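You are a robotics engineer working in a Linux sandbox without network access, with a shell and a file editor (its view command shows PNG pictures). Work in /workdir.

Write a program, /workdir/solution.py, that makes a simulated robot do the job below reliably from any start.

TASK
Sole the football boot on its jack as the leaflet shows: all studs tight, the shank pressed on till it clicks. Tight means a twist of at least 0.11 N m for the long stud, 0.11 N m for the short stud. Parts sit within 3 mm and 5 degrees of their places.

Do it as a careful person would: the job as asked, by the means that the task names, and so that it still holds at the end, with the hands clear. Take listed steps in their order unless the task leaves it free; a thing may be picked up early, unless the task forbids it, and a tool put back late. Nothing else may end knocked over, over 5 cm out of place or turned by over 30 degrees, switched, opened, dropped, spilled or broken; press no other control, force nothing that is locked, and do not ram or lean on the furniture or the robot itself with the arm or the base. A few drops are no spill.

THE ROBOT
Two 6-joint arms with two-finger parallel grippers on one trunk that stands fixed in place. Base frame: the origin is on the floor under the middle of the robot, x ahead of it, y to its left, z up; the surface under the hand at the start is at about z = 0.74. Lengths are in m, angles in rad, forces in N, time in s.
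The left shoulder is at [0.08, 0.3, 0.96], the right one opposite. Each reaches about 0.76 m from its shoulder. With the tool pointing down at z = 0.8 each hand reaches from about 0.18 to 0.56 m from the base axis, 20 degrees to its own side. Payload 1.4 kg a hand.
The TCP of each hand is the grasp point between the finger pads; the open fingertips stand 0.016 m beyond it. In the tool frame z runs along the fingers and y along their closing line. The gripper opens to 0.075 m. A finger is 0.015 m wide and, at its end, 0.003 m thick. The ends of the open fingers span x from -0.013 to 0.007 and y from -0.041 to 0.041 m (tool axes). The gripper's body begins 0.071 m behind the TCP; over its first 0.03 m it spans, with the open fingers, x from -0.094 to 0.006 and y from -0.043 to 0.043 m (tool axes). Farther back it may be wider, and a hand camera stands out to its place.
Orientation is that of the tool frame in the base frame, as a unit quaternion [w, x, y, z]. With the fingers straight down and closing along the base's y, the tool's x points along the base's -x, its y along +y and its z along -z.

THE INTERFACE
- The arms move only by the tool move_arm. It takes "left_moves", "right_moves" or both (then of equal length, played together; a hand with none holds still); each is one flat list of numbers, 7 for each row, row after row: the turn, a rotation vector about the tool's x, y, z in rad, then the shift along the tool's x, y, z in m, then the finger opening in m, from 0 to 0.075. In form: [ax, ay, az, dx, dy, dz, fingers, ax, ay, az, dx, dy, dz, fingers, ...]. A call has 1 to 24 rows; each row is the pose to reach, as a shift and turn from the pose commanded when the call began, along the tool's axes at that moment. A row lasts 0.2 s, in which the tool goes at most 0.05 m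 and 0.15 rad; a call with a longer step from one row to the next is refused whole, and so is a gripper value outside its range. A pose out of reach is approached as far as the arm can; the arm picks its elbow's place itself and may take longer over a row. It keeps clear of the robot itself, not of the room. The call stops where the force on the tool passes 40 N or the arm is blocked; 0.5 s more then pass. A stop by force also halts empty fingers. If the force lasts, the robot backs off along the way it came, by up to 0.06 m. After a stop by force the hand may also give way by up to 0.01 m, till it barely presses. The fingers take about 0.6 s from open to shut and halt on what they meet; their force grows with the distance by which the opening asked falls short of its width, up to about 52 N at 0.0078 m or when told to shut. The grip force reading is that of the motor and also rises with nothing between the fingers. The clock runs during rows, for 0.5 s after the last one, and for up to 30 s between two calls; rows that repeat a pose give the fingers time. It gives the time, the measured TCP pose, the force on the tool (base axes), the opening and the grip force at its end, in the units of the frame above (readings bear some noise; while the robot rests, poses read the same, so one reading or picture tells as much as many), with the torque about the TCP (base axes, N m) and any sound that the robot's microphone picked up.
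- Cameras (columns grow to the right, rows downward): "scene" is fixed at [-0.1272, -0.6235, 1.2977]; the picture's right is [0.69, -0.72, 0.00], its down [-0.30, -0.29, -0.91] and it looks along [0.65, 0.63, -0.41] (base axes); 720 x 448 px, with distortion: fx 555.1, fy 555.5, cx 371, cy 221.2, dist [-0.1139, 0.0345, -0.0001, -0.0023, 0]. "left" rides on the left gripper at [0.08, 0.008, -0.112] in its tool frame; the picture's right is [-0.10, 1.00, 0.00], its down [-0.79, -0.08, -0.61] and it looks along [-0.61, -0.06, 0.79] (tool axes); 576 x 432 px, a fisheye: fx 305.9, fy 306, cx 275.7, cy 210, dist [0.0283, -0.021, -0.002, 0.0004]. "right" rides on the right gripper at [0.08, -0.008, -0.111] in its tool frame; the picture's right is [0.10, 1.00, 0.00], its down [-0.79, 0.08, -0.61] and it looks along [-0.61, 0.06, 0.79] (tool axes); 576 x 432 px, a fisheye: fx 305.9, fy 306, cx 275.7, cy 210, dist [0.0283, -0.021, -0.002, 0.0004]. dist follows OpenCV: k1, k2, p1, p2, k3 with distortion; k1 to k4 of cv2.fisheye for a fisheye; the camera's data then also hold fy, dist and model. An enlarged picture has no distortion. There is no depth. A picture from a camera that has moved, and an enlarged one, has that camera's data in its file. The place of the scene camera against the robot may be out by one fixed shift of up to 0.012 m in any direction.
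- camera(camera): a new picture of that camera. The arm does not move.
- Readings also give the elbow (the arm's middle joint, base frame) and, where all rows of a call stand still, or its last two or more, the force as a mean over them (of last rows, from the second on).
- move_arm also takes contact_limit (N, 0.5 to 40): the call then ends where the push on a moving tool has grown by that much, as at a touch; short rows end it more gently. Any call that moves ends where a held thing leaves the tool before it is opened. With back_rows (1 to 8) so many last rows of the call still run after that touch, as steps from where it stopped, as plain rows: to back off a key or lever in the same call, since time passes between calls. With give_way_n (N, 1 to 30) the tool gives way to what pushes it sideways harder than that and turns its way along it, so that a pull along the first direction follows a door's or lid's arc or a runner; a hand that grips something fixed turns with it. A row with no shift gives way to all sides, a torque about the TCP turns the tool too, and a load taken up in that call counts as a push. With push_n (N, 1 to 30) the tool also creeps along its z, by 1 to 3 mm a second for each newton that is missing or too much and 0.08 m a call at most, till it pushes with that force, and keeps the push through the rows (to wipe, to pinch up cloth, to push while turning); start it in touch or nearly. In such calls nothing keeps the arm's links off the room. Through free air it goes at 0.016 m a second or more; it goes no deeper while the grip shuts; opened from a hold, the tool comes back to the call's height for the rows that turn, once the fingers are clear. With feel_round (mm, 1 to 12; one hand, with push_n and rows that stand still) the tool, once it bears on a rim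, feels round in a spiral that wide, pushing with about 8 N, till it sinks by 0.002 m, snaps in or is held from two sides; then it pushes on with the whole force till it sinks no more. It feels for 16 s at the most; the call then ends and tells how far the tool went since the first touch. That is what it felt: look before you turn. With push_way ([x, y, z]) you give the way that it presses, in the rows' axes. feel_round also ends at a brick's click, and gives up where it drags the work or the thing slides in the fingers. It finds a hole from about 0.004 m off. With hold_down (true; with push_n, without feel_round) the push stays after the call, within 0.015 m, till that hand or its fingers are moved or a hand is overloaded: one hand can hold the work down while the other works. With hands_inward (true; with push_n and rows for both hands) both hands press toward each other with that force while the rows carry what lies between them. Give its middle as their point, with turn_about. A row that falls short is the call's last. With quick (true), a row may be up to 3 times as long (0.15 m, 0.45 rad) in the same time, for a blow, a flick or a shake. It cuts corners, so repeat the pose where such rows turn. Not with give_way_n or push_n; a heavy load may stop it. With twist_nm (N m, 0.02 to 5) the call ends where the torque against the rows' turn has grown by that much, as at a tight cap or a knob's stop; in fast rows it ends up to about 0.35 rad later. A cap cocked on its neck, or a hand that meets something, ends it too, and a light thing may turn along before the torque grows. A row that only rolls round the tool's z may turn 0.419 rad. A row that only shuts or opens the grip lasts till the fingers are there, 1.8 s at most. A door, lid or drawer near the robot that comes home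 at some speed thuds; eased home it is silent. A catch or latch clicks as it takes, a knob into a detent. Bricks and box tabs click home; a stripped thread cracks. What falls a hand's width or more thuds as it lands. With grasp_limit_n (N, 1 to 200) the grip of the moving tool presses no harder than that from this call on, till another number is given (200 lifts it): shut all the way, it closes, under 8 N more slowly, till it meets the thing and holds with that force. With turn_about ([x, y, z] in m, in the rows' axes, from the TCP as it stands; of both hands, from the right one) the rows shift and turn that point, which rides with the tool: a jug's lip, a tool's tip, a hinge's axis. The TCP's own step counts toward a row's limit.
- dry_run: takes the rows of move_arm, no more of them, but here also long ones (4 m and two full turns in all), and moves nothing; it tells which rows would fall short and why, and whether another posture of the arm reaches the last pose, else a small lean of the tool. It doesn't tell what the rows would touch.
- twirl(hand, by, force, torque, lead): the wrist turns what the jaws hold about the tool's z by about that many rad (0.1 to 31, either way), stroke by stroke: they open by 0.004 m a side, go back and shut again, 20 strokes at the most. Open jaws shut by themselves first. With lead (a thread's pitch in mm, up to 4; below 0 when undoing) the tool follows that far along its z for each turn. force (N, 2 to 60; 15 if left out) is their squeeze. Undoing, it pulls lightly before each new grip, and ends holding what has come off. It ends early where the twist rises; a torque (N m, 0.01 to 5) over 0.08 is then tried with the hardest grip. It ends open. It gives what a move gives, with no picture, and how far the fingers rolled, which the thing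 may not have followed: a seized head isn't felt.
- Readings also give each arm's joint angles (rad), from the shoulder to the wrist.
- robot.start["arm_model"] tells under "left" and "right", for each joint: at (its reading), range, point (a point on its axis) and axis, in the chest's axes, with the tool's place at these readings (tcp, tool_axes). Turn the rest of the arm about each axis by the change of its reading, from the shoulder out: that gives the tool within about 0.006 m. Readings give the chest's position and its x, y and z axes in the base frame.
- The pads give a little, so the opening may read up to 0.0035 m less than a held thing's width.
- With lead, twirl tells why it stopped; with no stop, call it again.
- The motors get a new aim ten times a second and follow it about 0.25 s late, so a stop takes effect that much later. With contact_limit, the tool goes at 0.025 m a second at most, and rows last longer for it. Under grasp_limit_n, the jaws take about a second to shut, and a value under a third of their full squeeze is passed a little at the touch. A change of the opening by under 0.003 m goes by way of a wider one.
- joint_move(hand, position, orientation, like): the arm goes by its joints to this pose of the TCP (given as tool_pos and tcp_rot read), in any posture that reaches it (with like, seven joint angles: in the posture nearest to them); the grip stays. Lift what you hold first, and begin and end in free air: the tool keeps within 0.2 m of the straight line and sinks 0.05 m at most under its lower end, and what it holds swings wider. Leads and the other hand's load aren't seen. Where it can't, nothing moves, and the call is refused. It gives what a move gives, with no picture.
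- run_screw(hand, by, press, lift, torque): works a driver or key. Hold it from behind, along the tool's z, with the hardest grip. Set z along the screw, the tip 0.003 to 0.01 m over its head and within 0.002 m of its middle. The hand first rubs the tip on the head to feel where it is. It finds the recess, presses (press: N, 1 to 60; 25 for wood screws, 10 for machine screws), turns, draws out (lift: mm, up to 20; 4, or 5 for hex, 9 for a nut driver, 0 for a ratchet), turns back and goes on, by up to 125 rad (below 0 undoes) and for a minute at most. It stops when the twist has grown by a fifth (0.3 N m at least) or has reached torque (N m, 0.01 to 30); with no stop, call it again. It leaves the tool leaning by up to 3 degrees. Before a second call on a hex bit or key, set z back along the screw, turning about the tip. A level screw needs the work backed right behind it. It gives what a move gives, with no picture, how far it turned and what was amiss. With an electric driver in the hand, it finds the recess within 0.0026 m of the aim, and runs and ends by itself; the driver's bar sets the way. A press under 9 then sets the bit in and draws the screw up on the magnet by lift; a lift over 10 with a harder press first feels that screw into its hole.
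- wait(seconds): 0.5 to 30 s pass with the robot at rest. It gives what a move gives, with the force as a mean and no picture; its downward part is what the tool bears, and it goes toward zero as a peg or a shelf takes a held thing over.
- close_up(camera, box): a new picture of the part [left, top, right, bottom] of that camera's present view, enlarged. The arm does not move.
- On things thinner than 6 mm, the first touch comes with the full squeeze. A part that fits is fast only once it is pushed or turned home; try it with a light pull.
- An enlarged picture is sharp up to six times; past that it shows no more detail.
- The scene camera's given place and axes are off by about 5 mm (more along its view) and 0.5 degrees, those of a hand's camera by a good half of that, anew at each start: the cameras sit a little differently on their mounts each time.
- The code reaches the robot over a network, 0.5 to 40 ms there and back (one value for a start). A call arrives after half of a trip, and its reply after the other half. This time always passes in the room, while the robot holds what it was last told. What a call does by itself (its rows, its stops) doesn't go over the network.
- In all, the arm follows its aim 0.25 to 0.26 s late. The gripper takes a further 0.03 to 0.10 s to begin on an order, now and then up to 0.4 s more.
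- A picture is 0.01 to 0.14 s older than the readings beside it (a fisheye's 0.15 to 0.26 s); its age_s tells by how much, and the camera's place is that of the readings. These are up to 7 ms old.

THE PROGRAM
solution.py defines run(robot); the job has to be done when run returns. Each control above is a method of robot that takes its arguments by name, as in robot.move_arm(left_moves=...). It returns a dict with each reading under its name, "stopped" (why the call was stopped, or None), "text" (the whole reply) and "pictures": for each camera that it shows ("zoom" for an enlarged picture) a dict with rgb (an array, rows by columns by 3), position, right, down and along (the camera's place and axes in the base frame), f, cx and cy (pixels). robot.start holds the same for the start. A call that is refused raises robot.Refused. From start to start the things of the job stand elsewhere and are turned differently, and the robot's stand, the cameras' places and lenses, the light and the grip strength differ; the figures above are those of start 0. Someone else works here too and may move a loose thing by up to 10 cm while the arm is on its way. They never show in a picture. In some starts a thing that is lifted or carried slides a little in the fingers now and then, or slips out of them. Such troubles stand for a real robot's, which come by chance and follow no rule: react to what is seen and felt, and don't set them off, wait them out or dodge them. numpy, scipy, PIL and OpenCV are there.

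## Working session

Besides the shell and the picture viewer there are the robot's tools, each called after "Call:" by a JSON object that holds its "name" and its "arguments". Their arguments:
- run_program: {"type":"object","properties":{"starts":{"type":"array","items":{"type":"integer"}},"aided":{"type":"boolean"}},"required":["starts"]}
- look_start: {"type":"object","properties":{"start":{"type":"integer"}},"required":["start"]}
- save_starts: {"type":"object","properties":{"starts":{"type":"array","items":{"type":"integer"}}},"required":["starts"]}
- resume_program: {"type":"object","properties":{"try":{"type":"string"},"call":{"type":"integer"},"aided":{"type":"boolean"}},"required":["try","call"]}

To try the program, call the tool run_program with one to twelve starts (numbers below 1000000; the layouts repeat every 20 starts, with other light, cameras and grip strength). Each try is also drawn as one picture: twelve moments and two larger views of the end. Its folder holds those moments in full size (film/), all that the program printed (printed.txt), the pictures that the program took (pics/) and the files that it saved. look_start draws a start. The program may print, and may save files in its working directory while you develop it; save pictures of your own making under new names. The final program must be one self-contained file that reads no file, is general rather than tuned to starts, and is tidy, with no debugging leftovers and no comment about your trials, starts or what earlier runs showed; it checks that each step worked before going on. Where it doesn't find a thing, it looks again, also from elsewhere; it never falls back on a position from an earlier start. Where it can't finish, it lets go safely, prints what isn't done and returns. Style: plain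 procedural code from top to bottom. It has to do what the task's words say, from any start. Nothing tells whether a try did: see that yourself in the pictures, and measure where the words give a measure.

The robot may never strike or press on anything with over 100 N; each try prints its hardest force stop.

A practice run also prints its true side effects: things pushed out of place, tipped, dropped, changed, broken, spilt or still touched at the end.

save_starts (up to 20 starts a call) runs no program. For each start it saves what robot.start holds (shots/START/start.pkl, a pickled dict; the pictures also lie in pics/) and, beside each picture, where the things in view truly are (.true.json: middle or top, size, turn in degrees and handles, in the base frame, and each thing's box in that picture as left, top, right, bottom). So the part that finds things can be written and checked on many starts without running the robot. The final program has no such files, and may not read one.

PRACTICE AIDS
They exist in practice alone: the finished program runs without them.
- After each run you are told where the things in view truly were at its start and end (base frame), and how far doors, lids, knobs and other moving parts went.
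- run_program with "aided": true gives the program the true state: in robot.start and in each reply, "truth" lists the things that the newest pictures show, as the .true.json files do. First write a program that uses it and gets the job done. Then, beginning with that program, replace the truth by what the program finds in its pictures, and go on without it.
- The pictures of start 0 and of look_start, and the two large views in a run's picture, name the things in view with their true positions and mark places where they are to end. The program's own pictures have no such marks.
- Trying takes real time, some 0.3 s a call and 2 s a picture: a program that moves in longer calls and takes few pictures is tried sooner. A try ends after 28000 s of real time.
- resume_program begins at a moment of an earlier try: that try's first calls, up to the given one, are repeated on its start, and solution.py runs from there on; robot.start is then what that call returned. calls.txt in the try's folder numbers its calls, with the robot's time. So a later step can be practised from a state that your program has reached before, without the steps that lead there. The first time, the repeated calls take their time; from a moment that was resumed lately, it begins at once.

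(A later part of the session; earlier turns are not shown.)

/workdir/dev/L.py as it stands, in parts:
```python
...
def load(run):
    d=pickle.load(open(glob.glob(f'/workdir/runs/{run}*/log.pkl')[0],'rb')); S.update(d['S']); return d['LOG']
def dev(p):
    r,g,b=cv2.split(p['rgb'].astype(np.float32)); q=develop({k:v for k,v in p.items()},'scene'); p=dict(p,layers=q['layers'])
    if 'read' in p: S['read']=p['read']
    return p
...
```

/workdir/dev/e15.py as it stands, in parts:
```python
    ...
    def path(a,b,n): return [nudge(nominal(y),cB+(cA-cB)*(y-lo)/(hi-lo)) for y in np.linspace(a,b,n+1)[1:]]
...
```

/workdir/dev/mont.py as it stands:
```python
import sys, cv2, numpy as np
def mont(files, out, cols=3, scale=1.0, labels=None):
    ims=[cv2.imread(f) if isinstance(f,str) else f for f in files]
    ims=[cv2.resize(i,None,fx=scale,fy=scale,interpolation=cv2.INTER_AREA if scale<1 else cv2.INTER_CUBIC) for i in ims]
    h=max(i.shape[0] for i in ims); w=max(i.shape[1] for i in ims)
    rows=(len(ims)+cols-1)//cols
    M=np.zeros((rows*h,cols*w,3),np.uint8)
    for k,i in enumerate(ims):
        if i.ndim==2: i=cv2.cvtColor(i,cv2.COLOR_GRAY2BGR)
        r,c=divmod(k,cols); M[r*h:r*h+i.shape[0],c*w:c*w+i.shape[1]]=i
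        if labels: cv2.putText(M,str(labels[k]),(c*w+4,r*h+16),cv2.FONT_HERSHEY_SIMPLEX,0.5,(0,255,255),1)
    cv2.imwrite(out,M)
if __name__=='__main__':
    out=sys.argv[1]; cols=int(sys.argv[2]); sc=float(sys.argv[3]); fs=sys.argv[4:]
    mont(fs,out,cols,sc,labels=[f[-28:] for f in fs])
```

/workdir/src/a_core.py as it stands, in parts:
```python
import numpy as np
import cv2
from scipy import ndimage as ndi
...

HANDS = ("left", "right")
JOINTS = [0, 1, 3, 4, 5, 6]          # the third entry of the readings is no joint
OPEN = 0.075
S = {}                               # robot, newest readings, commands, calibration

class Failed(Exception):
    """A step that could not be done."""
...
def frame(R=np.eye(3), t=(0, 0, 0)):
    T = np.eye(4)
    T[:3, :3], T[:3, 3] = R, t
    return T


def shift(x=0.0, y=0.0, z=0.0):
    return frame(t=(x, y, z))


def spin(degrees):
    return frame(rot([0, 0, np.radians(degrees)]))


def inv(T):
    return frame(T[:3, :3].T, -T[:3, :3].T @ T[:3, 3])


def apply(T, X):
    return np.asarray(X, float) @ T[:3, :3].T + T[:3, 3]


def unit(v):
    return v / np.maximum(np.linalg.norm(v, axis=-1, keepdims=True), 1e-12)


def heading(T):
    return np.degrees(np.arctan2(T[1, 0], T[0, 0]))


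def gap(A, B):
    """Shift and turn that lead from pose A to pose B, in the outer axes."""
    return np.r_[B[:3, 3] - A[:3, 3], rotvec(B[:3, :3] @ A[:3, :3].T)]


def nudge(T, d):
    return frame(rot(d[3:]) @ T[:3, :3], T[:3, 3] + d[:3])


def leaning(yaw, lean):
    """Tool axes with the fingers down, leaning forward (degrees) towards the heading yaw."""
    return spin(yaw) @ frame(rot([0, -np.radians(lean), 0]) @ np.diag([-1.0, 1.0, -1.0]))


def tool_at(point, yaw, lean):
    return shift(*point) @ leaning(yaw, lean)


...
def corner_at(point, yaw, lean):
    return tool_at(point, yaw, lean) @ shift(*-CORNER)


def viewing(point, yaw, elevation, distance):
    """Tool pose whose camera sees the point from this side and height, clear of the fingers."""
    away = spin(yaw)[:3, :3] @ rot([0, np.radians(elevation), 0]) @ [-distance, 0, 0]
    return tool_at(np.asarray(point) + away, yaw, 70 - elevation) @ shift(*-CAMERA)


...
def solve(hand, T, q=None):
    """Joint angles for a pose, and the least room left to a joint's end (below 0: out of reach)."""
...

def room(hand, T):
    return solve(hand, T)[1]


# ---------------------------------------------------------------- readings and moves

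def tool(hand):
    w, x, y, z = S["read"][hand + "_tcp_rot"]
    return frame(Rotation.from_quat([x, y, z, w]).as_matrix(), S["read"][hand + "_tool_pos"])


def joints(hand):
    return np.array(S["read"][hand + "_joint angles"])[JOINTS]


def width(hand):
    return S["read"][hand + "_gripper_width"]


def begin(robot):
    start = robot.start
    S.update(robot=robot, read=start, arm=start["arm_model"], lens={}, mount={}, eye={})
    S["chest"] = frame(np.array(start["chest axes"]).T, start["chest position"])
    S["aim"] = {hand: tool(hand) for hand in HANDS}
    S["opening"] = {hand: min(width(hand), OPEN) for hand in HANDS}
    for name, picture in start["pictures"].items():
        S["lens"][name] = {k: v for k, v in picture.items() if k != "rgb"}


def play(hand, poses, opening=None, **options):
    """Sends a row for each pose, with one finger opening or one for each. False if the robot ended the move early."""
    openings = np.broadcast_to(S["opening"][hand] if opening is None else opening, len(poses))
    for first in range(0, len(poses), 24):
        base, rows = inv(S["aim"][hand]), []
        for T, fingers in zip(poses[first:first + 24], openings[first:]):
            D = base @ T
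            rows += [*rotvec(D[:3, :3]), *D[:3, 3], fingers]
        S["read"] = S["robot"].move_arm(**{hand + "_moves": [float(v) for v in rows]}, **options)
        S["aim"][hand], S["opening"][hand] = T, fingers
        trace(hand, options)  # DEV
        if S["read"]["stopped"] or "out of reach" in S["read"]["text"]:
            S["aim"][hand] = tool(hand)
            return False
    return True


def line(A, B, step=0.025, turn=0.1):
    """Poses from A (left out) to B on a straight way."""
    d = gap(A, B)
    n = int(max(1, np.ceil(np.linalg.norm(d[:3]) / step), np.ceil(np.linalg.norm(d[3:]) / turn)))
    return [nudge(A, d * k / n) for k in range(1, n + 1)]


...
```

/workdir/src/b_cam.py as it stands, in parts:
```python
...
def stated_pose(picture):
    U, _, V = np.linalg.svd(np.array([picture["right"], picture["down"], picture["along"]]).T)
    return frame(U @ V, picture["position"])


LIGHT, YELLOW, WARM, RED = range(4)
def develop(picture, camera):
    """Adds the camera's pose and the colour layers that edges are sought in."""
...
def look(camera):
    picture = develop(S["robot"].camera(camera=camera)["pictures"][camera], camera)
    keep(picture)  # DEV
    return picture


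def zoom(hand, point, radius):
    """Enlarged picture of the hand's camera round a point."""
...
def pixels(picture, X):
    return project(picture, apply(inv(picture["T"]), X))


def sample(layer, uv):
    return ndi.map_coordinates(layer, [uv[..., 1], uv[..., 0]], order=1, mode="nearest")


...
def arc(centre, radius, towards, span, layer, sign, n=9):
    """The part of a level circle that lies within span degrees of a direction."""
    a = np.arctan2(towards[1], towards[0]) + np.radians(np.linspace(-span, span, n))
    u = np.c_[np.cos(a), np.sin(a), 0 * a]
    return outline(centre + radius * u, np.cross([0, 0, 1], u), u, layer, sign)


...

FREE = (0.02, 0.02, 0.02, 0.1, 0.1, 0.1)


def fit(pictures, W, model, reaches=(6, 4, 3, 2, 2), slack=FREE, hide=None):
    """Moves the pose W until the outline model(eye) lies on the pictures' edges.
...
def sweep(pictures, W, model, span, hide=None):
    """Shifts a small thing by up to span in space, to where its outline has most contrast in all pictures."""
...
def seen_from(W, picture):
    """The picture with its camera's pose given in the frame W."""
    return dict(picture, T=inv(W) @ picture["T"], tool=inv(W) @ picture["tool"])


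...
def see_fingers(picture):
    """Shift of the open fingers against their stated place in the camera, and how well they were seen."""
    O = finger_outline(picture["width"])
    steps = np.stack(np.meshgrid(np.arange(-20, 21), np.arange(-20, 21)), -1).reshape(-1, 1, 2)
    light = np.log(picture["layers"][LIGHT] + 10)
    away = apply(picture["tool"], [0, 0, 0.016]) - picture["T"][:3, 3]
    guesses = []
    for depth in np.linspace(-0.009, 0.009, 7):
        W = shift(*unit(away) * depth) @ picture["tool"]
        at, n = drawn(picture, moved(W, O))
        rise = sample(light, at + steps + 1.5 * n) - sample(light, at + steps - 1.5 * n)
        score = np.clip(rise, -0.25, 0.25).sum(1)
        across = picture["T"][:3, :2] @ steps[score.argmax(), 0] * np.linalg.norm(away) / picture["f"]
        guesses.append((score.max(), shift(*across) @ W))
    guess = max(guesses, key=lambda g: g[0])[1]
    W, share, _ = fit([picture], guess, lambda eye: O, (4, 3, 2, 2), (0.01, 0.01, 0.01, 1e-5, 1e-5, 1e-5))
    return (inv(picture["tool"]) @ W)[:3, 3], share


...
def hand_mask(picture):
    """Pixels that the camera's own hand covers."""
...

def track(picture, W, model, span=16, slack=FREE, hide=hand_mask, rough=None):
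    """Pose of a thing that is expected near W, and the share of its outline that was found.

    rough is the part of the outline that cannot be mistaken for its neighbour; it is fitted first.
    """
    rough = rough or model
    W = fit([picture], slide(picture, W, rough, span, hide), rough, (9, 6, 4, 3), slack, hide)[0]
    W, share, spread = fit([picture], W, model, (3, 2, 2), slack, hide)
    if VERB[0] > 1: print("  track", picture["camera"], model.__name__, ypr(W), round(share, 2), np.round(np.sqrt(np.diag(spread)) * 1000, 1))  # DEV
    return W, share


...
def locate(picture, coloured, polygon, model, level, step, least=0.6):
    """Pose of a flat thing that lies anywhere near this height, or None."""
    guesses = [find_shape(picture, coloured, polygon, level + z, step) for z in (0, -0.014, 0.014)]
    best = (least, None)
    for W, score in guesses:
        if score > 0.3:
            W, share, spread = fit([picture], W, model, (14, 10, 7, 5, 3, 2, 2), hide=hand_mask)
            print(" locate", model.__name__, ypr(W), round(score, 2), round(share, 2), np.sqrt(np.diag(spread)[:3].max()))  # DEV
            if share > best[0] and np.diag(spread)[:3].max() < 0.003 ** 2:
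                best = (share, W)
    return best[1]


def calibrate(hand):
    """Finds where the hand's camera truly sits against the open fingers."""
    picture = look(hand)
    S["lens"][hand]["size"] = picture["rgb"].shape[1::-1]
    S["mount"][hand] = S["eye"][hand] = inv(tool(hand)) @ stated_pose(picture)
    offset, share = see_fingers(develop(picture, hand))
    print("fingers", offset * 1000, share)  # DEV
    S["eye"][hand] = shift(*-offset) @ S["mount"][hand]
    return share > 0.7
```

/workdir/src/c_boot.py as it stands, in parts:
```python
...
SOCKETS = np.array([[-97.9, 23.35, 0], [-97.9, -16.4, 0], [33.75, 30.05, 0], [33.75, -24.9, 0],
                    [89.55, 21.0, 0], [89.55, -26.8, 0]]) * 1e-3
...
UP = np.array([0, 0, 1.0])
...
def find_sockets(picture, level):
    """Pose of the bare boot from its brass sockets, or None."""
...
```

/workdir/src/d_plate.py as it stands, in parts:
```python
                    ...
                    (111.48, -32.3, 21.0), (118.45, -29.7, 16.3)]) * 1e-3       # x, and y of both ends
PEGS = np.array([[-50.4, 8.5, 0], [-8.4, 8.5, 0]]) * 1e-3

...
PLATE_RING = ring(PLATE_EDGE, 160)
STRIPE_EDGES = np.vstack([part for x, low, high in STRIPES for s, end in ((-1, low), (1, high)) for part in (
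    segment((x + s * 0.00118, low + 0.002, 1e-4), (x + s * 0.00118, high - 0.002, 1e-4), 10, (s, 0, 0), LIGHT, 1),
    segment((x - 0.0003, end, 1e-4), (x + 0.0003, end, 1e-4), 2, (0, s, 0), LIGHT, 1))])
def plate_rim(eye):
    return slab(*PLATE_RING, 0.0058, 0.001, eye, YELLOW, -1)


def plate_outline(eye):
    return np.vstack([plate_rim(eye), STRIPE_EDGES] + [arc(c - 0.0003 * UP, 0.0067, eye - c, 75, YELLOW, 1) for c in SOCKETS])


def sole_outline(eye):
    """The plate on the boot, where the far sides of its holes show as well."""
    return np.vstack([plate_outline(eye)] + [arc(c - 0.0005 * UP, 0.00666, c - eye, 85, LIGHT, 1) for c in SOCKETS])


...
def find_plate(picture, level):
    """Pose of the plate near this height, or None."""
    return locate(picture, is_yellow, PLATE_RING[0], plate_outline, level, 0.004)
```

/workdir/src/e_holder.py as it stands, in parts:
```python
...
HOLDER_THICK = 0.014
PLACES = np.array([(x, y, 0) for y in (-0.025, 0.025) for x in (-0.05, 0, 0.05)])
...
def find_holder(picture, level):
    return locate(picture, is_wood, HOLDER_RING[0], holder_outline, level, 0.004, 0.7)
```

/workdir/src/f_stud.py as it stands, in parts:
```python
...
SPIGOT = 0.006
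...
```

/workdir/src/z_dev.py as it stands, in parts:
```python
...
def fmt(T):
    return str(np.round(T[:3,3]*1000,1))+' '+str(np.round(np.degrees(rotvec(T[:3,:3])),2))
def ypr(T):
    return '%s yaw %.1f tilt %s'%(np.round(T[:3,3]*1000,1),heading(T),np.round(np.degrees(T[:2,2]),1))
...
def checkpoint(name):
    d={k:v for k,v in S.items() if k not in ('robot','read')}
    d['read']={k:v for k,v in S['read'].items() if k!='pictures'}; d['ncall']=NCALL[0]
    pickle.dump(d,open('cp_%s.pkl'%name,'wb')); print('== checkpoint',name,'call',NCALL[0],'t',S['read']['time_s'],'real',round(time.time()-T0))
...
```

View /workdir/dev/m1.png

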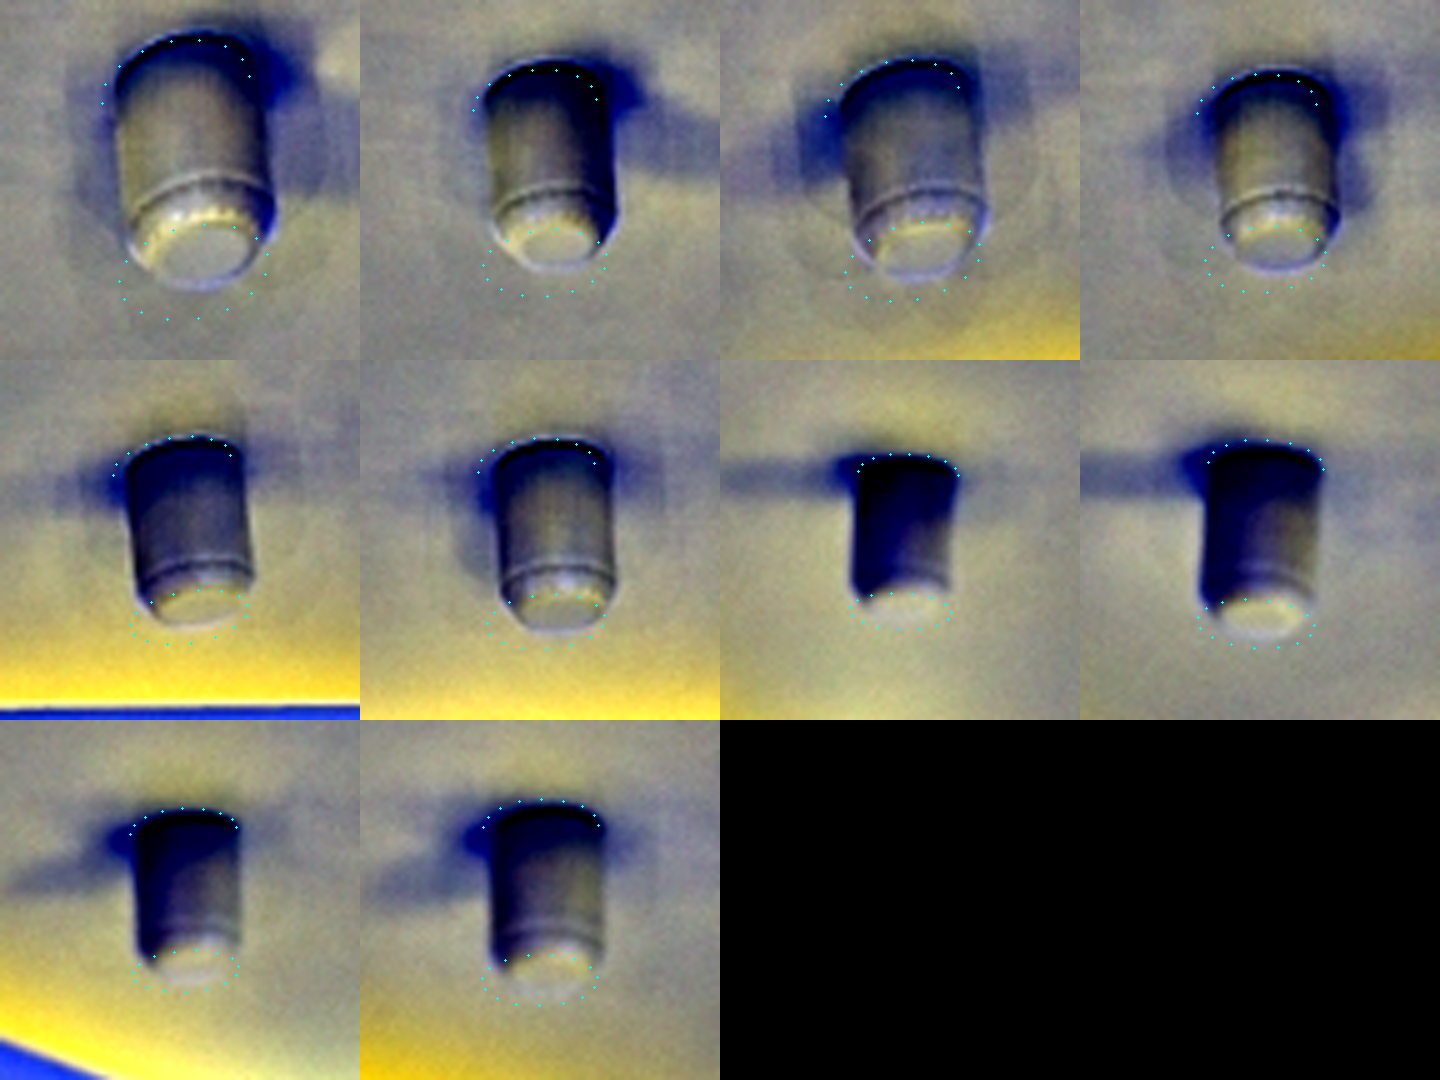

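```bash
cd /workdir; mkdir -p old; cp -r src old/src_a; python - <<'EOF'
s=open('src/a_core.py').read()
a=s.index('def line(A, B')
s=s[:a]+'''def line(A, B, step=0.035, turn=0.13):
    """Poses from A (left out) to B on a straight way."""
    d = gap(A, B)
    n = int(max(1, np.ceil(np.linalg.norm(d[:3]) / step), np.ceil(np.linalg.norm(d[3:]) / turn)))
    return [nudge(A, d * k / n) for k in range(1, n + 1)]


def go(hand, T, opening=None, step=0.035, rest=1, **options):
    return play(hand, line(S["aim"][hand], T, step) + [T] * rest, opening, **options)


def lift(hand, height, step=0.01, rest=0):
    return go(hand, shift(z=height) @ S["aim"][hand], step=step, rest=rest)


def fingers(hand, opening):
    play(hand, [S["aim"][hand]] * 2, opening)


def pause(seconds=0.5):
    S["read"] = S["robot"].wait(seconds=seconds)


SLACK = np.array([0.024, 0.024, 0.026, 0.026, 0.028, 0.028])     # rad: what takes up a joint's friction and play
RUN_UP = 0.016


def run_up(hand, T):
    """The step back from above T after which every joint turns as it does on the way down."""
    J = forward(hand, solve(hand, T, joints(hand))[0])[1]
    up = np.linalg.solve(J, [0, 0, RUN_UP, 0, 0, 0])
    back = J @ (np.sign(up) * np.maximum(np.abs(up), SLACK) - up)
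    back[2] = max(back[2], 0)
    return back


def come_down(hand, T, back):
    """Comes to the command T from above, by way of the step back, so that the joints' friction always acts alike."""
    way = [nudge(shift(z=RUN_UP * part) @ T, back * part ** 2) for part in (1, 0.8, 0.6, 0.4, 0.2, 0.07, 0, 0, 0, 0)]
    risen = S["aim"][hand].copy()
    risen[2, 3] = max(risen[2, 3], T[2, 3] + 0.7 * RUN_UP)
    first = line(S["aim"][hand], risen) if risen[2, 3] > S["aim"][hand][2, 3] else []
    return play(hand, first + line(risen, way[0]) + way[1:])


def corrected(hand, T):
    """The command that brings the reading to T, if the arm trails it as it does now."""
    return nudge(T, gap(tool(hand), S["aim"][hand]))


def steer(hand, target, within, above=0.0, tries=6):
    """Looks and corrects until the tool stands at target(), the pose that a new picture calls for.

    The tool keeps this far above that pose until it is in line. Returns its step back, or None if it fails.
    """
    back = None
    for attempt in range(tries + 1):
        T = target()
        if T is None:
            return None
        miss = gap(tool(hand), T)
        print("   miss", np.round(miss * 1000, 1))  # DEV
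        error = max(np.linalg.norm(miss[:3]), np.linalg.norm(miss[3:]) / 15)
        if back is None:
            back = run_up(hand, T)
        elif error < within * (1 if attempt < tries - 1 else 1.6):
            return back
        elif np.linalg.norm(miss[:2]) < 0.004:
            above = 0
        if attempt < tries and not come_down(hand, corrected(hand, shift(z=above) @ T), back):
            return None
    return None
'''
s=s.replace('''    S.update(robot=robot, read=start, arm=start["arm_model"], lens={}, mount={}, eye={})''','''    S.update(robot=robot, read=start, arm=start["arm_model"], lens={}, mount={}, eye={}, boot={}, empty=list(range(6)))''')
s=s.replace('''        for T, fingers in zip(poses[first:first + 24], openings[first:]):''','''        for T, opening in zip(poses[first:first + 24], openings[first:]):''').replace('*D[:3, 3], fingers]','*D[:3, 3], opening]').replace('= T, fingers','= T, opening')
s=s.replace('''def room(hand, T):
    return solve(hand, T)[1]
''','''def room(hand, T):
    return solve(hand, T)[1]


def bearing(hand, point):
    """Heading in degrees from the hand's shoulder to a point."""
    x, y, _ = point - apply(S["chest"], S["arm"][hand]["point"][0])
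    return np.degrees(np.arctan2(y, x))
''')
s=s.replace('''def leaning(yaw''','''def upright(W, X):
    """Frame at the point X of a thing, with the thing's up and the base's heading."""
    return W @ shift(*X) @ spin(-heading(W))


def leaning(yaw''')
s=s.replace('HANDS = ("left", "right")\n','HANDS = ("left", "right")\nOTHER = {"left": "right", "right": "left"}\nSIDE = {"left": 1, "right": -1}\n')
s=s.replace('import numpy as np\n','from itertools import product\n\nimport numpy as np\n')
open('src/a_core.py','w').write(s)

s=open('src/b_cam.py').read()
s=s.replace('np.linspace(-0.009, 0.009, 7)','np.linspace(-0.015, 0.015, 11)')
a=s.index('def calibrate')
s=s[:a]+'''def calibrate(hand):
    """Finds where the hand's camera truly sits against the open fingers; they need a plain ground behind them."""
    best, start = (0, np.zeros(3)), S["aim"][hand]
    for x, y in ((0, 0), (-0.05, 0.06), (-0.08, -0.05), (-0.1, 0.13), (0, 0.13)):
        if x or y:
            go(hand, shift(x, y * SIDE[hand], 0.03) @ start, OPEN, rest=3)
        picture = look(hand)
        S["lens"][hand]["size"] = picture["rgb"].shape[1::-1]
        S["mount"][hand] = S["eye"][hand] = inv(tool(hand)) @ stated_pose(picture)
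        offset, share = see_fingers(develop(picture, hand))
        print("fingers", hand, np.round(offset * 1000, 1), share)  # DEV
        best = max(best, (share, offset), key=lambda b: b[0])
        if share > 0.86:
            break
    if best[0] < 0.7:
        raise Failed(f"the {hand} camera does not see its fingers")
    S["eye"][hand] = shift(*-best[1]) @ S["mount"][hand]
'''
s=s.replace('def track(picture, W, model, span=16,','def track(picture, W, model, span=24,')
s=s.replace('''            W, share, spread = fit([picture], W, model, (14, 10, 7, 5, 3, 2, 2), hide=hand_mask)''','''            W, share, spread = fit([picture], W, model, (14, 10, 7, 5, 3, 2, 2), LEVEL, hand_mask)''')
s=s.replace('FREE = (0.02, 0.02, 0.02, 0.1, 0.1, 0.1)\n','''FREE = (0.02, 0.02, 0.02, 0.1, 0.1, 0.1)
LEVEL = (0.02, 0.02, 0.02, 0.05, 0.05, 0.1)
NEAR = (0.004, 0.004, 0.004, 0.015, 0.015, 0.015)
''')
open('src/b_cam.py','w').write(s)

s=open('src/d_plate.py').read()
s=s.replace('[[-50.4, 8.5, 0], [-8.4, 8.5, 0]]','[[-51.0, 8.75, 0], [-9.0, 8.75, 0]]')
s=s.replace('''    return np.vstack([plate_rim(eye), STRIPE_EDGES] + [arc(c - 0.0003 * UP, 0.0067, eye - c, 75, YELLOW, 1) for c in SOCKETS])''','''    holes = [arc(c - 0.0003 * UP, 0.0067, eye - c, 75, YELLOW, 1) for c in SOCKETS[S["empty"]]]
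    return np.vstack([plate_rim(eye), STRIPE_EDGES] + holes)''')
s=s.replace('''    return np.vstack([plate_outline(eye)] + [arc(c - 0.0005 * UP, 0.00666, c - eye, 85, LIGHT, 1) for c in SOCKETS])''','''    holes = [arc(c - 0.0005 * UP, 0.00666, c - eye, 85, LIGHT, 1) for c in SOCKETS[S["empty"]]]
    return np.vstack([plate_outline(eye)] + holes)''')
open('src/d_plate.py','w').write(s)

s=open('src/e_holder.py').read()
s+='''

def studs_on(picture, H):
    """Colour and place of each stud that stands on the holder, or None if the hand hides a place."""
    patch = np.array(list(product((-0.003, 0, 0.003), (-0.003, 0, 0.003), (0.008, 0.011))))
    hidden, studs = hand_mask(picture).astype(float), []
    for X in PLACES:
        uv = pixels(picture, apply(H, X + patch))
        if sample(hidden, uv).mean() > 0.3 or not ((uv > 0) & (uv < hidden.shape[::-1])).all():
            return None
        rgb = np.stack([sample(c, uv) for c in cv2.split(picture["rgb"].astype(np.float32))], 1)
        if np.mean(rgb[:, 1] < 0.45 * rgb[:, 0]) > 0.5:
            studs.append(("red", apply(H, X)))
        elif np.mean(rgb[:, 2] > 0.72 * rgb[:, 0]) > 0.4:
            studs.append(("silver", apply(H, X)))
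    return studs
'''
open('src/e_holder.py','w').write(s)
EOF
cat > src/h_way.py <<'EOF'


# ---------------------------------------------------------------- ways, searches and grips

TABLE = 0.74
HULL = np.array([*product([0.006], (-0.041, 0, 0.041), [0.016]),
                 *product((0.006, -0.04), (-0.045, 0.045), [-0.03]),
                 *product((0.006, -0.044, -0.094), (-0.05, 0, 0.05), (-0.071, -0.1)),
                 *product((-0.01, -0.044, -0.08), (-0.035, 0, 0.035), (-0.14, -0.18, -0.22)),
                 *product((0.05, 0.092), (-0.02, 0.02), (-0.1, -0.13))])


def clearance(hand, T):
    """How far the hand at this pose stays from the boot and its studs."""
    W = S["boot"].get(hand, S["boot"].get(OTHER[hand]))
    if W is None:
        return 1.0
    X = apply(inv(W) @ T, HULL)
    edge, out = (a[::4, :2] for a in PLATE_RING)
    nearest = np.linalg.norm(X[:, None, :2] - edge, axis=2).argmin(1)
    beside = ((X[:, :2] - edge[nearest]) * out[nearest]).sum(1)
    return np.maximum(beside - 0.008, X[:, 2] - 0.019).min()


def ease(hand, T):
    """How well the arm can work at this pose beside the boot; below 0 it cannot."""
    return min(room(hand, T) - 0.2, 20 * (clearance(hand, T) - 0.02))


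def travel(hand, T, opening=None, rise=0.0):
    """Rises, then goes to T on the shortest of some ways that keep the hand off the boot."""
    A = shift(z=rise) @ S["aim"][hand]
    need = min(0.03, clearance(hand, A), clearance(hand, T)) - 0.004
    middle = nudge(A, gap(A, T) / 2)
    detours = product((0, -0.05, -0.1, -0.15), (0, 0.06 * SIDE[hand]), (0, 0.04, 0.08, 0.13, 0.18))
    for detour in sorted(detours, key=np.linalg.norm):
        via = shift(*detour) @ middle
        way = line(A, via) + line(via, T) if any(detour) else line(A, T)
        if min(clearance(hand, P) for P in way) >= need and room(hand, via) > 0:
            first = line(S["aim"][hand], A, 0.02) if rise else []
            if rise or np.abs(gap(A, T)).max() > 1e-4:
                return play(hand, first + way + [T] * 3, opening)
            return True
    raise Failed(f"the {hand} hand finds no way round the boot")


def park(hand, rise=0.0):
    travel(hand, tool_at((0.36, 0.33 * SIDE[hand], 0.97), 0, 25), rise=rise)


def view_poses(hand, point):
    """Poses from which the hand can look at a point, the steepest first."""
    for turn, (elevation, distance) in product((0, -25, 25), ((55, 0.28), (45, 0.27), (36, 0.28), (30, 0.33))):
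        T = viewing(point, bearing(hand, point) + turn, elevation, distance)
        if ease(hand, T) > 0:
            yield turn, T


def search(hand, find, point):
    """What find(picture) gives: looks at the point first, then round about it and from other sides."""
    around = sorted(product((0, -0.1, 0.1), (0, 0.13, -0.13)), key=np.linalg.norm)
    for turn, (x, y) in [(0, around[0]), (-25, around[0]), (25, around[0])] + [(0, step) for step in around[1:]]:
        spot = np.asarray(point) + [x, y, 0]
        for elevation, distance in ((55, 0.28), (45, 0.27), (36, 0.28), (30, 0.33)):
            T = viewing(spot, bearing(hand, spot) + turn, elevation, distance)
            if ease(hand, T) > 0:
                travel(hand, T, OPEN)
                found = find(look(hand))
                if found is not None:
                    return found
                break
    return None


def follow(hand, W, model, rough=None, least=0.6, slack=FREE):
    """Pose in a new picture of a thing that was at W, or None if it is there no more."""
    W, share = track(look(hand), W, model, slack=slack, rough=rough)
    return W if share > least else None


def take(hand, W, renew, grip, opening, widths, within):
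    """Grips the thing at W and lifts it; grip is the tool's pose in its frame, renew(W) its pose in a new picture.

    Returns the thing's pose in the tool's axes, or None with the hand open above the place.
    """
    seen = [W]

    def target():
        seen.append(renew(seen[-1]))
        return None if seen[-1] is None else seen[-1] @ grip

    travel(hand, shift(z=0.04) @ W @ grip, opening)
    if steer(hand, target, within, above=0.012) is not None:
        G = inv(tool(hand)) @ seen[-1]
        G[1, 3] = inv(grip)[1, 3]
        fingers(hand, 0)
        if widths[0] < width(hand) < widths[1] and lift(hand, 0.045) and width(hand) > widths[0]:
            return G
        fingers(hand, opening)
    lift(hand, 0.04, 0.02)
    return None
EOF
python - <<'EOF'
s=open('/workdir/src/h_way.py').read()
a=s.index('def view_poses'); b=s.index('def search')
open('/workdir/src/h_way.py','w').write(s[:a]+s[b:])
EOF
cat > src/i_plate.py <<'EOF'


# ---------------------------------------------------------------- step 2: the plate

PLATE_GRIP = corner_at((-0.033, 0.008, -0.004), 4.6, 40)


def see_boot(hand, point):
    """Finds the bare boot; the hand stays where it looked from."""
    for turn, elevation, distance in ((0, 32, 0.28), (-15, 38, 0.28), (15, 30, 0.32), (0, 45, 0.3), (0, 28, 0.38)):
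        travel(hand, viewing(point, -43 * SIDE[hand] + turn, elevation, distance), OPEN)
        W = find_sockets(look(hand), point[2])
        if W is not None:
            W, share = track(zoom(hand, W[:3, 3], 0.13), W, socket_outline, 3)
            if share > 0.5:
                S["boot"][hand] = W
                return
    raise Failed("the boot is not found")


def take_plate(point):
    """The left hand picks the plate up by its waist."""
    for attempt in range(4):
        W = search("left", lambda picture: find_plate(picture, point[2]), point)
        if W is None:
            raise Failed("the plate is not found")
        point = W[:3, 3]
        G = take("left", W, lambda W: follow("left", W, plate_outline, plate_rim), PLATE_GRIP, OPEN, (0.05, 0.064), 0.0016)
        W = None if G is None else follow("left", tool("left") @ G, plate_outline, plate_rim)
        if W is not None:
            return inv(tool("left")) @ W
    raise Failed("the plate cannot be gripped")


def plate_on_boot(W):
    """The plate's pose, expected near W, as the right camera sees it."""
    picture = zoom("right", S["boot"]["right"][:3, 3], 0.15)
    W, share = track(picture, W, plate_outline, rough=plate_rim)
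    print(" plate on boot", fmt(inv(S["boot"]["right"]) @ W), round(share, 2))  # DEV
    return W if share > 0.6 else None


def seated(W):
    D = inv(S["boot"]["right"]) @ W
    return np.abs(apply(D, SOCKETS) - SOCKETS).max(0) @ [0.25, 0.25, 1] < 0.0022


def lay_plate(G):
    """The left hand lays the held plate over the sockets, guided by the right camera. True once it lies home."""
    boot = S["boot"]["right"]
    link = [boot @ inv(S["boot"]["left"])]      # from the left hand's readings to the right hand's

    def over_boot(height):
        W = plate_on_boot(link[-1] @ tool("left") @ G)
        if W is None:
            return None
        link.append(W @ inv(tool("left") @ G))
        return inv(link[-1]) @ boot @ shift(z=height) @ inv(G)

    over = corrected("left", S["boot"]["left"] @ shift(z=0.04) @ inv(G))
    if not (lift("left", over[2, 3] + 0.01 - S["aim"]["left"][2, 3], 0.03) and go("left", over, step=0.025, rest=3)):
        return False
    for attempt in range(4):
        if steer("left", lambda: over_boot(0.009), 0.0009) is None:
            return False
        lift("left", -0.013, 0.003, rest=2)
        if over_boot(0) is not None and seated(link[-1] @ tool("left") @ G):
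            break
    fingers("left", OPEN)
    lift("left", 0.04, rest=1)
    W = plate_on_boot(boot)
    return W is not None and seated(W)


def fit_plate():
    G = take_plate(np.array([0.53, 0.38, TABLE + 0.019]))
    checkpoint("plateheld")  # DEV
    if not lay_plate(G):
        raise Failed("the plate does not lie on the sockets")
EOF
cat > src/j_stud.py <<'EOF'


# ---------------------------------------------------------------- steps 3 and 4: the studs

STUD_WIDTHS = (0.0142, 0.0185)
STUD_GRIP = 0.002            # height of the fingers' corners over the seat
MOUTH = 0.0049               # height of the seat while the spigot stands in a socket's mouth
LOOSE, GENTLE, FIRM = 0.032, 0.014, 0.0105     # finger openings asked for
THREAD = 1950                # degrees from the mouth to the seat


def see_sole(hand):
    """Renews the plate's pose on the boot, as this hand's readings have it."""
    for attempt in range(2):
        picture = look(hand)
        W, share = track(picture, S["boot"][hand], sole_outline, rough=plate_rim)
        if share < 0.65:
            W = find_plate(picture, S["boot"][hand][2, 3])
        if W is not None:
            S["boot"][hand] = W
            return W
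    raise Failed(f"the {hand} camera does not find the boot")


def socket(hand, k):
    return upright(S["boot"][hand], SOCKETS[k])


def see_socket(hand, k):
    see_sole(hand)
    return socket(hand, k)


def survey_holder(hand):
    """Finds the holder and renews the list of the studs on it."""
    def find(picture):
        H = find_holder(picture, TABLE + HOLDER_THICK)
        studs = None if H is None else studs_on(picture, H)
        return None if studs is None else (H, studs)

    found = search(hand, find, S["holder"][:3, 3])
    if found is None:
        raise Failed("the stud holder is not found")
    S["holder"], S["stock"] = found
    print(" stock", [(c, np.round(X[:2], 3).tolist()) for c, X in S["stock"]])  # DEV


def best_stud(hand, colour):
    """Place, heading and lean for the easiest grip on a stud of this colour, or None if none is in reach."""
    best = (0, None)
    for (kind, X), lean, turn in product(S["stock"], (40, 45), (0, -15, 15, -30, 30)):
        if kind == colour:
            yaw = bearing(hand, X) + turn
            score = min(ease(hand, corner_at(X + height * UP, yaw, lean)) for height in (0, 0.05))
            score = min(score, 0.7) * (1 - abs(turn) / 300) * (1 if lean == 40 else 0.5)
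            best = max(best, (score, (X, yaw, lean)), key=lambda b: b[0])
    return best[1]


def take_stud(hand, colour):
    """Picks a stud from the holder. Returns its pose in the tool's axes, or None if none is in this hand's reach."""
    for attempt in range(4):
        survey_holder(hand)
        choice = best_stud(hand, colour)
        if choice is None:
            return None
        X, yaw, lean = choice
        place = apply(inv(S["holder"]), X)
        grip = inv(S["holder"]) @ upright(S["holder"], place) @ corner_at((0.001, 0, STUD_GRIP), yaw, lean)
        G = take(hand, S["holder"], lambda H: follow(hand, H, holder_outline), grip, 0.04, STUD_WIDTHS, 0.0015)
        if G is not None:
            S["stock"] = [stud for stud in S["stock"] if stud[1] is not X]
            return facing(G @ shift(*place))
    raise Failed(f"a {colour} stud cannot be gripped")


def facing(G):
    """A held stud's frame, midway between the fingers and headed like the hand."""
    G = G @ spin(-heading(np.diag([-1.0, 1, -1, 1]) @ G) * 0)
    forward = np.cross([0, 1.0, 0], G[:3, 2])
    R = np.c_[unit(forward), np.cross(G[:3, 2], unit(forward)), G[:3, 2]]
    return frame(R, G[:3, 3] * [1, 0, 1])


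def swing_range(hand, k):
    """Highest and lowest heading at which the hand can turn a stud in this socket."""
    middle = 5 * round(bearing(hand, socket(hand, k)[:3, 3]) / 5)
    yaws = [yaw for yaw in range(middle - 70, middle + 71, 5) if room(hand, socket(hand, k) @ stud_grip(yaw)) > 0.2]
    if len(yaws) < 8:
        raise Failed(f"the {hand} hand has no room to turn a stud")
    return max(yaws), min(yaws)


def stud_grip(yaw):
    return corner_at((0, 0, 0.0025), yaw, 40)


def swing(A, B, start, stop, grip, step, height=0.0):
    """Tool poses that turn about a stud from one heading to another, while its frame drifts from A to B."""
    parts = np.linspace(0, 1, int(np.ceil(abs(stop - start) / step)) + 1)[1:]
    return [nudge(A, gap(A, B) * f) @ shift(z=height * min(1, 3 * f, 4 * (1 - f))) @ spin(start + (stop - start) * f) @ grip
            for f in parts]


def close_look(hand, k, offset=None):
    """Enlarged picture of a socket, with its camera's pose in the socket's frame, and the bore's offset in the plate."""
    picture = zoom(hand, socket(hand, k)[:3, 3] + 0.004 * UP, 0.04)
    W, share = track(picture, S["boot"][hand], sole_outline, 8, NEAR)
    if share > 0.6:
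        S["boot"][hand] = W
    else:
        see_sole(hand)
    K = socket(hand, k)
    if offset is None:
        bore, share, _ = fit([picture], K, bore_outline, (4, 3, 2, 1.5), (0.001, 0.001, 1e-5, 1e-5, 1e-5, 1e-5))
        offset = inv(K) @ bore if share > 0.6 else np.eye(4)
        print("  bore", hand, fmt(offset), round(share, 2))  # DEV
    return seen_from(K @ offset, picture), offset


def measure_stud(hand, k, G):
    """Both cameras find the spigot over the socket. Returns the stud's pose there and in the hand, and the bore's offset."""
    own, offset = close_look(hand, k)
    pictures = [own, close_look(OTHER[hand], k)[0]]
    X = sweep(pictures, own["tool"] @ G, spigot_outline, 0.004)
    X, share, _ = fit(pictures, X, spigot_outline, (3, 2, 2), (0.003, 0.003, 0.003, 1e-5, 1e-5, 1e-5))
    print("  spigot", ypr(X), round(share, 2), "slid", np.round((X - own["tool"] @ G)[:3, 3] * 1000, 1))  # DEV
    if share < 0.5:
        X = own["tool"] @ G
    return X, inv(own["tool"]) @ X, offset


def in_mouth(hand, k, G, offset):
    tip = apply(close_look(hand, k, offset)[0]["tool"] @ G, -SPIGOT * UP)
    print("  tip", np.round(tip * 1000, 2))  # DEV
    return np.linalg.norm(tip[:2]) < 0.002 and tip[2] < -0.0006


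def set_in(hand, k, G, yaw):
    """Presses the held stud's spigot into the socket's mouth. Returns its pose in the hand, or None if that fails."""
    watcher = OTHER[hand]
    travel(watcher, viewing(socket(watcher, k)[:3, 3], 75 if watcher == "right" else -58, 18, 0.28), OPEN)
    see_sole(watcher)
    hover = lambda: see_socket(hand, k) @ shift(z=SPIGOT + 0.006) @ spin(yaw) @ inv(G)
    for attempt in range(5):
        back = steer(hand, hover, 0.0025)
        if back is None or width(hand) < STUD_WIDTHS[0]:
            break
        X, G, offset = measure_stud(hand, k, G)
        move = socket(hand, k)[:3, :3] @ (0.0005 * UP - apply(X, -SPIGOT * UP))
        come_down(hand, shift(*move) @ S["aim"][hand], back)
        in_mouth(hand, k, G, offset)  # DEV
        lift(hand, -0.01, 0.0025, rest=2)
        if in_mouth(hand, k, G, offset):
            park(watcher)
            return G
        lift(hand, 0.02, rest=2)
    park(watcher)
    return None


def carry_over(hand, k, G, yaw):
    """Brings the held stud over a socket at this heading and returns the socket's frame as seen from there."""
    travel(hand, socket(hand, k) @ shift(z=0.035) @ spin(yaw) @ inv(G))
    return see_socket(hand, k)


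def screw_home(hand, k, high, low, end, turned):
    """Turns a started stud stroke by stroke until the fingers slip on it; end is the socket's frame at the low heading."""
    grip = stud_grip(0)
    travel(hand, socket(hand, k) @ shift(z=0.035) @ stud_grip(high), 0.04, rise=0.03)
    if steer(hand, lambda: see_socket(hand, k) @ stud_grip(high), 0.002, above=0.012) is None:
        raise Failed("the fingers do not get round a stud")
    start = S["aim"][hand] @ inv(stud_grip(high))
    end = shift(z=start[2, 3] - socket(hand, k)[2, 3]) @ end
    twists, tight, way_back = [], 0, []
    while tight < 2:
        if turned > 2 * THREAD:
            raise Failed("a stud does not get tight")
        squeeze = GENTLE if len(twists) < 2 else FIRM
        turn = [start @ stud_grip(high)] + swing(start, end, high, low, grip, 12)
        play(hand, way_back + turn, [LOOSE] * len(way_back) + [squeeze] * len(turn), quick=True)
        twist = S["read"][hand + "_ft_torque"][2]
        gripped = STUD_WIDTHS[0] < width(hand) < STUD_WIDTHS[1]
        tight = tight + 1 if gripped and len(twists) > 3 and twist > np.median(twists) + 0.13 else 0
        twists.append(twist)
        turned += high - low
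        way_back = [S["aim"][hand]] + swing(end, start, low, high, grip, 22, 0.004) + [start @ stud_grip(high)]
        if tight < 2 and (len(twists) % 4 == 1 or not gripped):
            play(hand, way_back + way_back[-1:] * 2, LOOSE, quick=True)
            miss = gap(tool(hand), see_socket(hand, k) @ stud_grip(high))
            print("   miss", np.round(miss * 1000, 1))  # DEV
            start, end, way_back = nudge(start, 0.6 * miss), nudge(end, 0.6 * miss), []
    print(" twists", twists, "turned", turned)  # DEV
    fingers(hand, LOOSE)
    lift(hand, 0.045, 0.015)
    if turned < 0.8 * THREAD:
        raise Failed("a stud jams before it is home")


def relay_stud(colour, k):
    """The right hand stands a stud in a free socket for the left hand to pick up."""
    park("left")
    G = take_stud("right", colour)
    if G is None:
        raise Failed(f"no {colour} stud is in reach")
    yaw = bearing("right", socket("right", k)[:3, 3])
    carry_over("right", k, G, yaw)
    if set_in("right", k, G, yaw) is None:
        raise Failed("a stud does not go into its socket")
    return hand_on(k)


def hand_on(k):
    lift("right", 0.006, 0.003)
    fingers("right", 0.04)
    park("right", rise=0.04)
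    grip = corner_at((0.001, 0, MOUTH + STUD_GRIP), bearing("left", socket("left", k)[:3, 3]), 40)
    G = take("left", socket("left", k), lambda K: see_socket("left", k), grip, 0.04, STUD_WIDTHS, 0.0015)
    return None if G is None else facing(G @ shift(z=MOUTH))


def start_and_screw(hand, k, G):
    high, low = swing_range(hand, k)
    yaw = min(high, low + 70)
    print(" range", high, low)  # DEV
    end = carry_over(hand, k, G, low)
    carry_over(hand, k, G, yaw)
    G = set_in(hand, k, G, yaw)
    if G is None:
        raise Failed("a stud does not go into its socket")
    checkpoint(f"in{k}")  # DEV
    pressed = S["aim"][hand] @ G @ spin(-yaw)
    turn = swing(pressed, nudge(pressed, gap(socket(hand, k), end)), yaw, low, inv(G), 7)
    play(hand, turn + turn[-1:])
    in_mouth(hand, k, G, np.eye(4))  # DEV
    lift(hand, 0.006, 0.003)
    fingers(hand, 0.04)
    S["empty"].remove(k)
    screw_home(hand, k, high, low, end, yaw - low)
    checkpoint(f"home{k}")  # DEV


def fit_stud(hand, k, colour):
    park(OTHER[hand])
    G = take_stud(hand, colour) if hand == "right" or best_stud(hand, colour) else None
    if G is None and hand == "left":
        G = relay_stud(colour, 3)
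    if G is None:
        raise Failed(f"no {colour} stud is in reach")
    start_and_screw(hand, k, G)
EOF
sed -i '/G = G @ spin(-heading(np.diag/d' src/j_stud.py
sed -i 's/forward = np.cross(\[0, 1.0, 0\], G\[:3, 2\])/ahead = unit(np.cross([0, 1.0, 0], G[:3, 2]))/; s/R = np.c_\[unit(forward), np.cross(G\[:3, 2\], unit(forward)), G\[:3, 2\]\]/R = np.c_[ahead, np.cross(G[:3, 2], ahead), G[:3, 2]]/' src/j_stud.py
python - <<'EOF'
import sys; sys.path.insert(0,'/workdir/dev')
from L import *
G=inv(corner_at((0.001,0,.002),33,40)); F=facing(G); print(np.round(F,3)); print(np.round(inv(corner_at((0,0,.002),0,40)),3))
for r in ('025_start3','025_start7','017'):
    L=load(r); S['empty']=list(range(6))
    for p in L[:4]:
        if p['camera']!='right' or 'tool' not in p: continue
        p=dev(p); H=find_holder(p,.754)
        if H is not None: print(studs_on(p,H))
EOF
```

```text
[[-0.766  0.    -0.643  0.008]
 [ 0.     1.     0.     0.   ]
 [ 0.643  0.    -0.766  0.017]
 [ 0.     0.     0.     1.   ]]
[[-0.766  0.    -0.643  0.007]
 [ 0.     1.     0.     0.   ]
 [ 0.643  0.    -0.766  0.017]
 [ 0.     0.     0.     1.   ]]
 locate holder_outline [ 417.5 -155.2  759.1] yaw 90.2 tilt [ 1.2 -1.7] 0.73 0.95 0.00043441575749428963
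 locate holder_outline [ 417.5 -155.2  759. ] yaw 90.2 tilt [ 1.2 -1.7] 0.6 0.95 0.00043476836803651135
 locate holder_outline [ 417.5 -155.2  759.1] yaw 90.2 tilt [ 1.2 -1.7] 0.7 0.95 0.00043397853464196786
[('red', array([ 0.44270104, -0.20508834,  0.75706455])), ('silver', array([ 0.44250506, -0.15511018,  0.7585292 ])), ('silver', array([ 0.44230907, -0.10513202,  0.75999385])), ('silver', array([ 0.39271278, -0.2053154 ,  0.75812351])), ('red', array([ 0.39251679, -0.15533724,  0.75958816])), ('silver', array([ 0.3923208 , -0.10535908,  0.76105281]))]
 locate holder_outline [ 416.9 -155.2  759.5] yaw 90.2 tilt [ 0.6 -1.8] 0.77 1.0 0.0002510206668815905
 locate holder_outline [ 420.4 -155.2  758. ] yaw 90.0 tilt [ 4.6 -1.3] 0.62 0.83 0.0003565995688233006
 locate holder_outline [ 416.9 -155.2  759.5] yaw 90.2 tilt [ 0.6 -1.8] 0.71 1.0 0.00025105044770868306
[('red', array([ 0.44209533, -0.2050186 ,  0.7577086 ])), ('silver', array([ 0.441893  , -0.15504328,  0.75926649])), ('silver', array([ 0.44169066, -0.10506797,  0.76082438])), ('silver', array([ 0.39209861, -0.20523753,  0.75823833])), ('red', array([ 0.39189628, -0.15526222,  0.75979621])), ('silver', array([ 0.39169395, -0.1052869 ,  0.7613541 ]))]
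 locate holder_outline [ 467.9 -193.6  752.8] yaw 61.4 tilt [0.5 0.8] 0.77 1.0 0.0005535181650242706
 locate holder_outline [ 467.9 -193.6  752.8] yaw 61.4 tilt [0.5 0.8] 0.72 1.0 0.0005530611225691283
 locate holder_outline [ 467.9 -193.6  752.9] yaw 61.4 tilt [0.5 0.8] 0.72 1.0 0.0005534297453090255
[('red', array([ 0.46590686, -0.24943695,  0.75364798])), ('silver', array([ 0.48985125, -0.20555093,  0.75282121])), ('silver', array([ 0.51379564, -0.16166491,  0.75199445])), ('silver', array([ 0.42201522, -0.22548863,  0.75369367])), ('red', array([ 0.44595961, -0.18160261,  0.75286691])), ('silver', array([ 0.469904  , -0.13771659,  0.75204014]))]
 locate holder_outline [ 467.6 -193.4  753.5] yaw 61.5 tilt [0.6 0.7] 0.8 1.0 0.00032704372139500635
 locate holder_outline [ 467.6 -193.4  753.5] yaw 61.5 tilt [0.6 0.7] 0.73 1.0 0.00032685900533265026
 locate holder_outline [ 467.6 -193.4  753.5] yaw 61.5 tilt [0.6 0.7] 0.75 1.0 0.000327169838454572
[('red', array([ 0.46570203, -0.2492768 ,  0.75414377])), ('silver', array([ 0.4895833 , -0.20535502,  0.75339387])), ('silver', array([ 0.51346457, -0.16143324,  0.75264398])), ('silver', array([ 0.42177686, -0.22539065,  0.75432137])), ('red', array([ 0.44565813, -0.18146887,  0.75357148])), ('silver', array([ 0.4695394 , -0.13754709,  0.75282158]))]
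 locate holder_outline [ 436.9 -156.   746.9] yaw 89.3 tilt [2.6 2.3] 0.78 1.0 0.0005144838908753247
 locate holder_outline [ 436.9 -156.   746.9] yaw 89.3 tilt [2.5 2.2] 0.8 1.0 0.0005142973615359719
 locate holder_outline [ 436.9 -156.   746.9] yaw 89.3 tilt [2.6 2.3] 0.67 1.0 0.0005145147355108143
[('red', array([ 0.46128727, -0.20632795,  0.74782718])), ('silver', array([ 0.46189486, -0.15637151,  0.74583091])), ('silver', array([ 0.46250244, -0.10641507,  0.74383464])), ('silver', array([ 0.41134061, -0.2056325 ,  0.75002894])), ('red', array([ 0.4119482 , -0.15567606,  0.74803268])), ('silver', array([ 0.41255579, -0.10571962,  0.74603641]))]
 locate holder_outline [ 436.9 -155.9  746.9] yaw 89.3 tilt [2.5 2.3] 0.78 1.0 0.0005146744691157767
 locate holder_outline [ 436.9 -155.9  746.9] yaw 89.3 tilt [2.5 2.3] 0.8 1.0 0.0005146890482218421
 locate holder_outline [ 436.9 -155.9  746.9] yaw 89.3 tilt [2.5 2.3] 0.67 1.0 0.0005146929723400379
[('red', array([ 0.4612543 , -0.20620416,  0.74778271])), ('silver', array([ 0.46183607, -0.15624759,  0.74578192])), ('silver', array([ 0.46241785, -0.10629103,  0.74378114])), ('silver', array([ 0.41130687, -0.20553469,  0.74997503])), ('red', array([ 0.41188865, -0.15557812,  0.74797425])), ('silver', array([ 0.41247042, -0.10562156,  0.74597346]))]
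 locate holder_outline [ 444.9 -152.5  747. ] yaw 88.6 tilt [1.3 2.7] 0.57 0.91 0.00021046810502662466
 locate holder_outline [ 445.  -152.5  747. ] yaw 88.6 tilt [1.3 2.7] 0.56 0.91 0.00021047458495994863
 locate holder_outline [ 404.5 -142.7  765.8] yaw 89.3 tilt [-0.4  2.4] 0.4 0.4 0.016847129407719024
[('red', array([ 0.46871583, -0.20306354,  0.74893574])), ('silver', array([ 0.46993606, -0.15313732,  0.74651026])), ('silver', array([ 0.47115628, -0.10321109,  0.74408478])), ('silver', array([ 0.41874299, -0.20179131,  0.74998286])), ('red', array([ 0.41996321, -0.15186508,  0.74755738])), ('silver', array([ 0.42118344, -0.10193886,  0.7451319 ]))]
 locate holder_outline [ 444.5 -151.5  747.1] yaw 88.7 tilt [1.4 2.9] 0.48 0.87 0.00019717263590632935
 locate holder_outline [ 444.5 -151.5  747.1] yaw 88.7 tilt [1.4 2.9] 0.47 0.87 0.0001972732518085214
None
```

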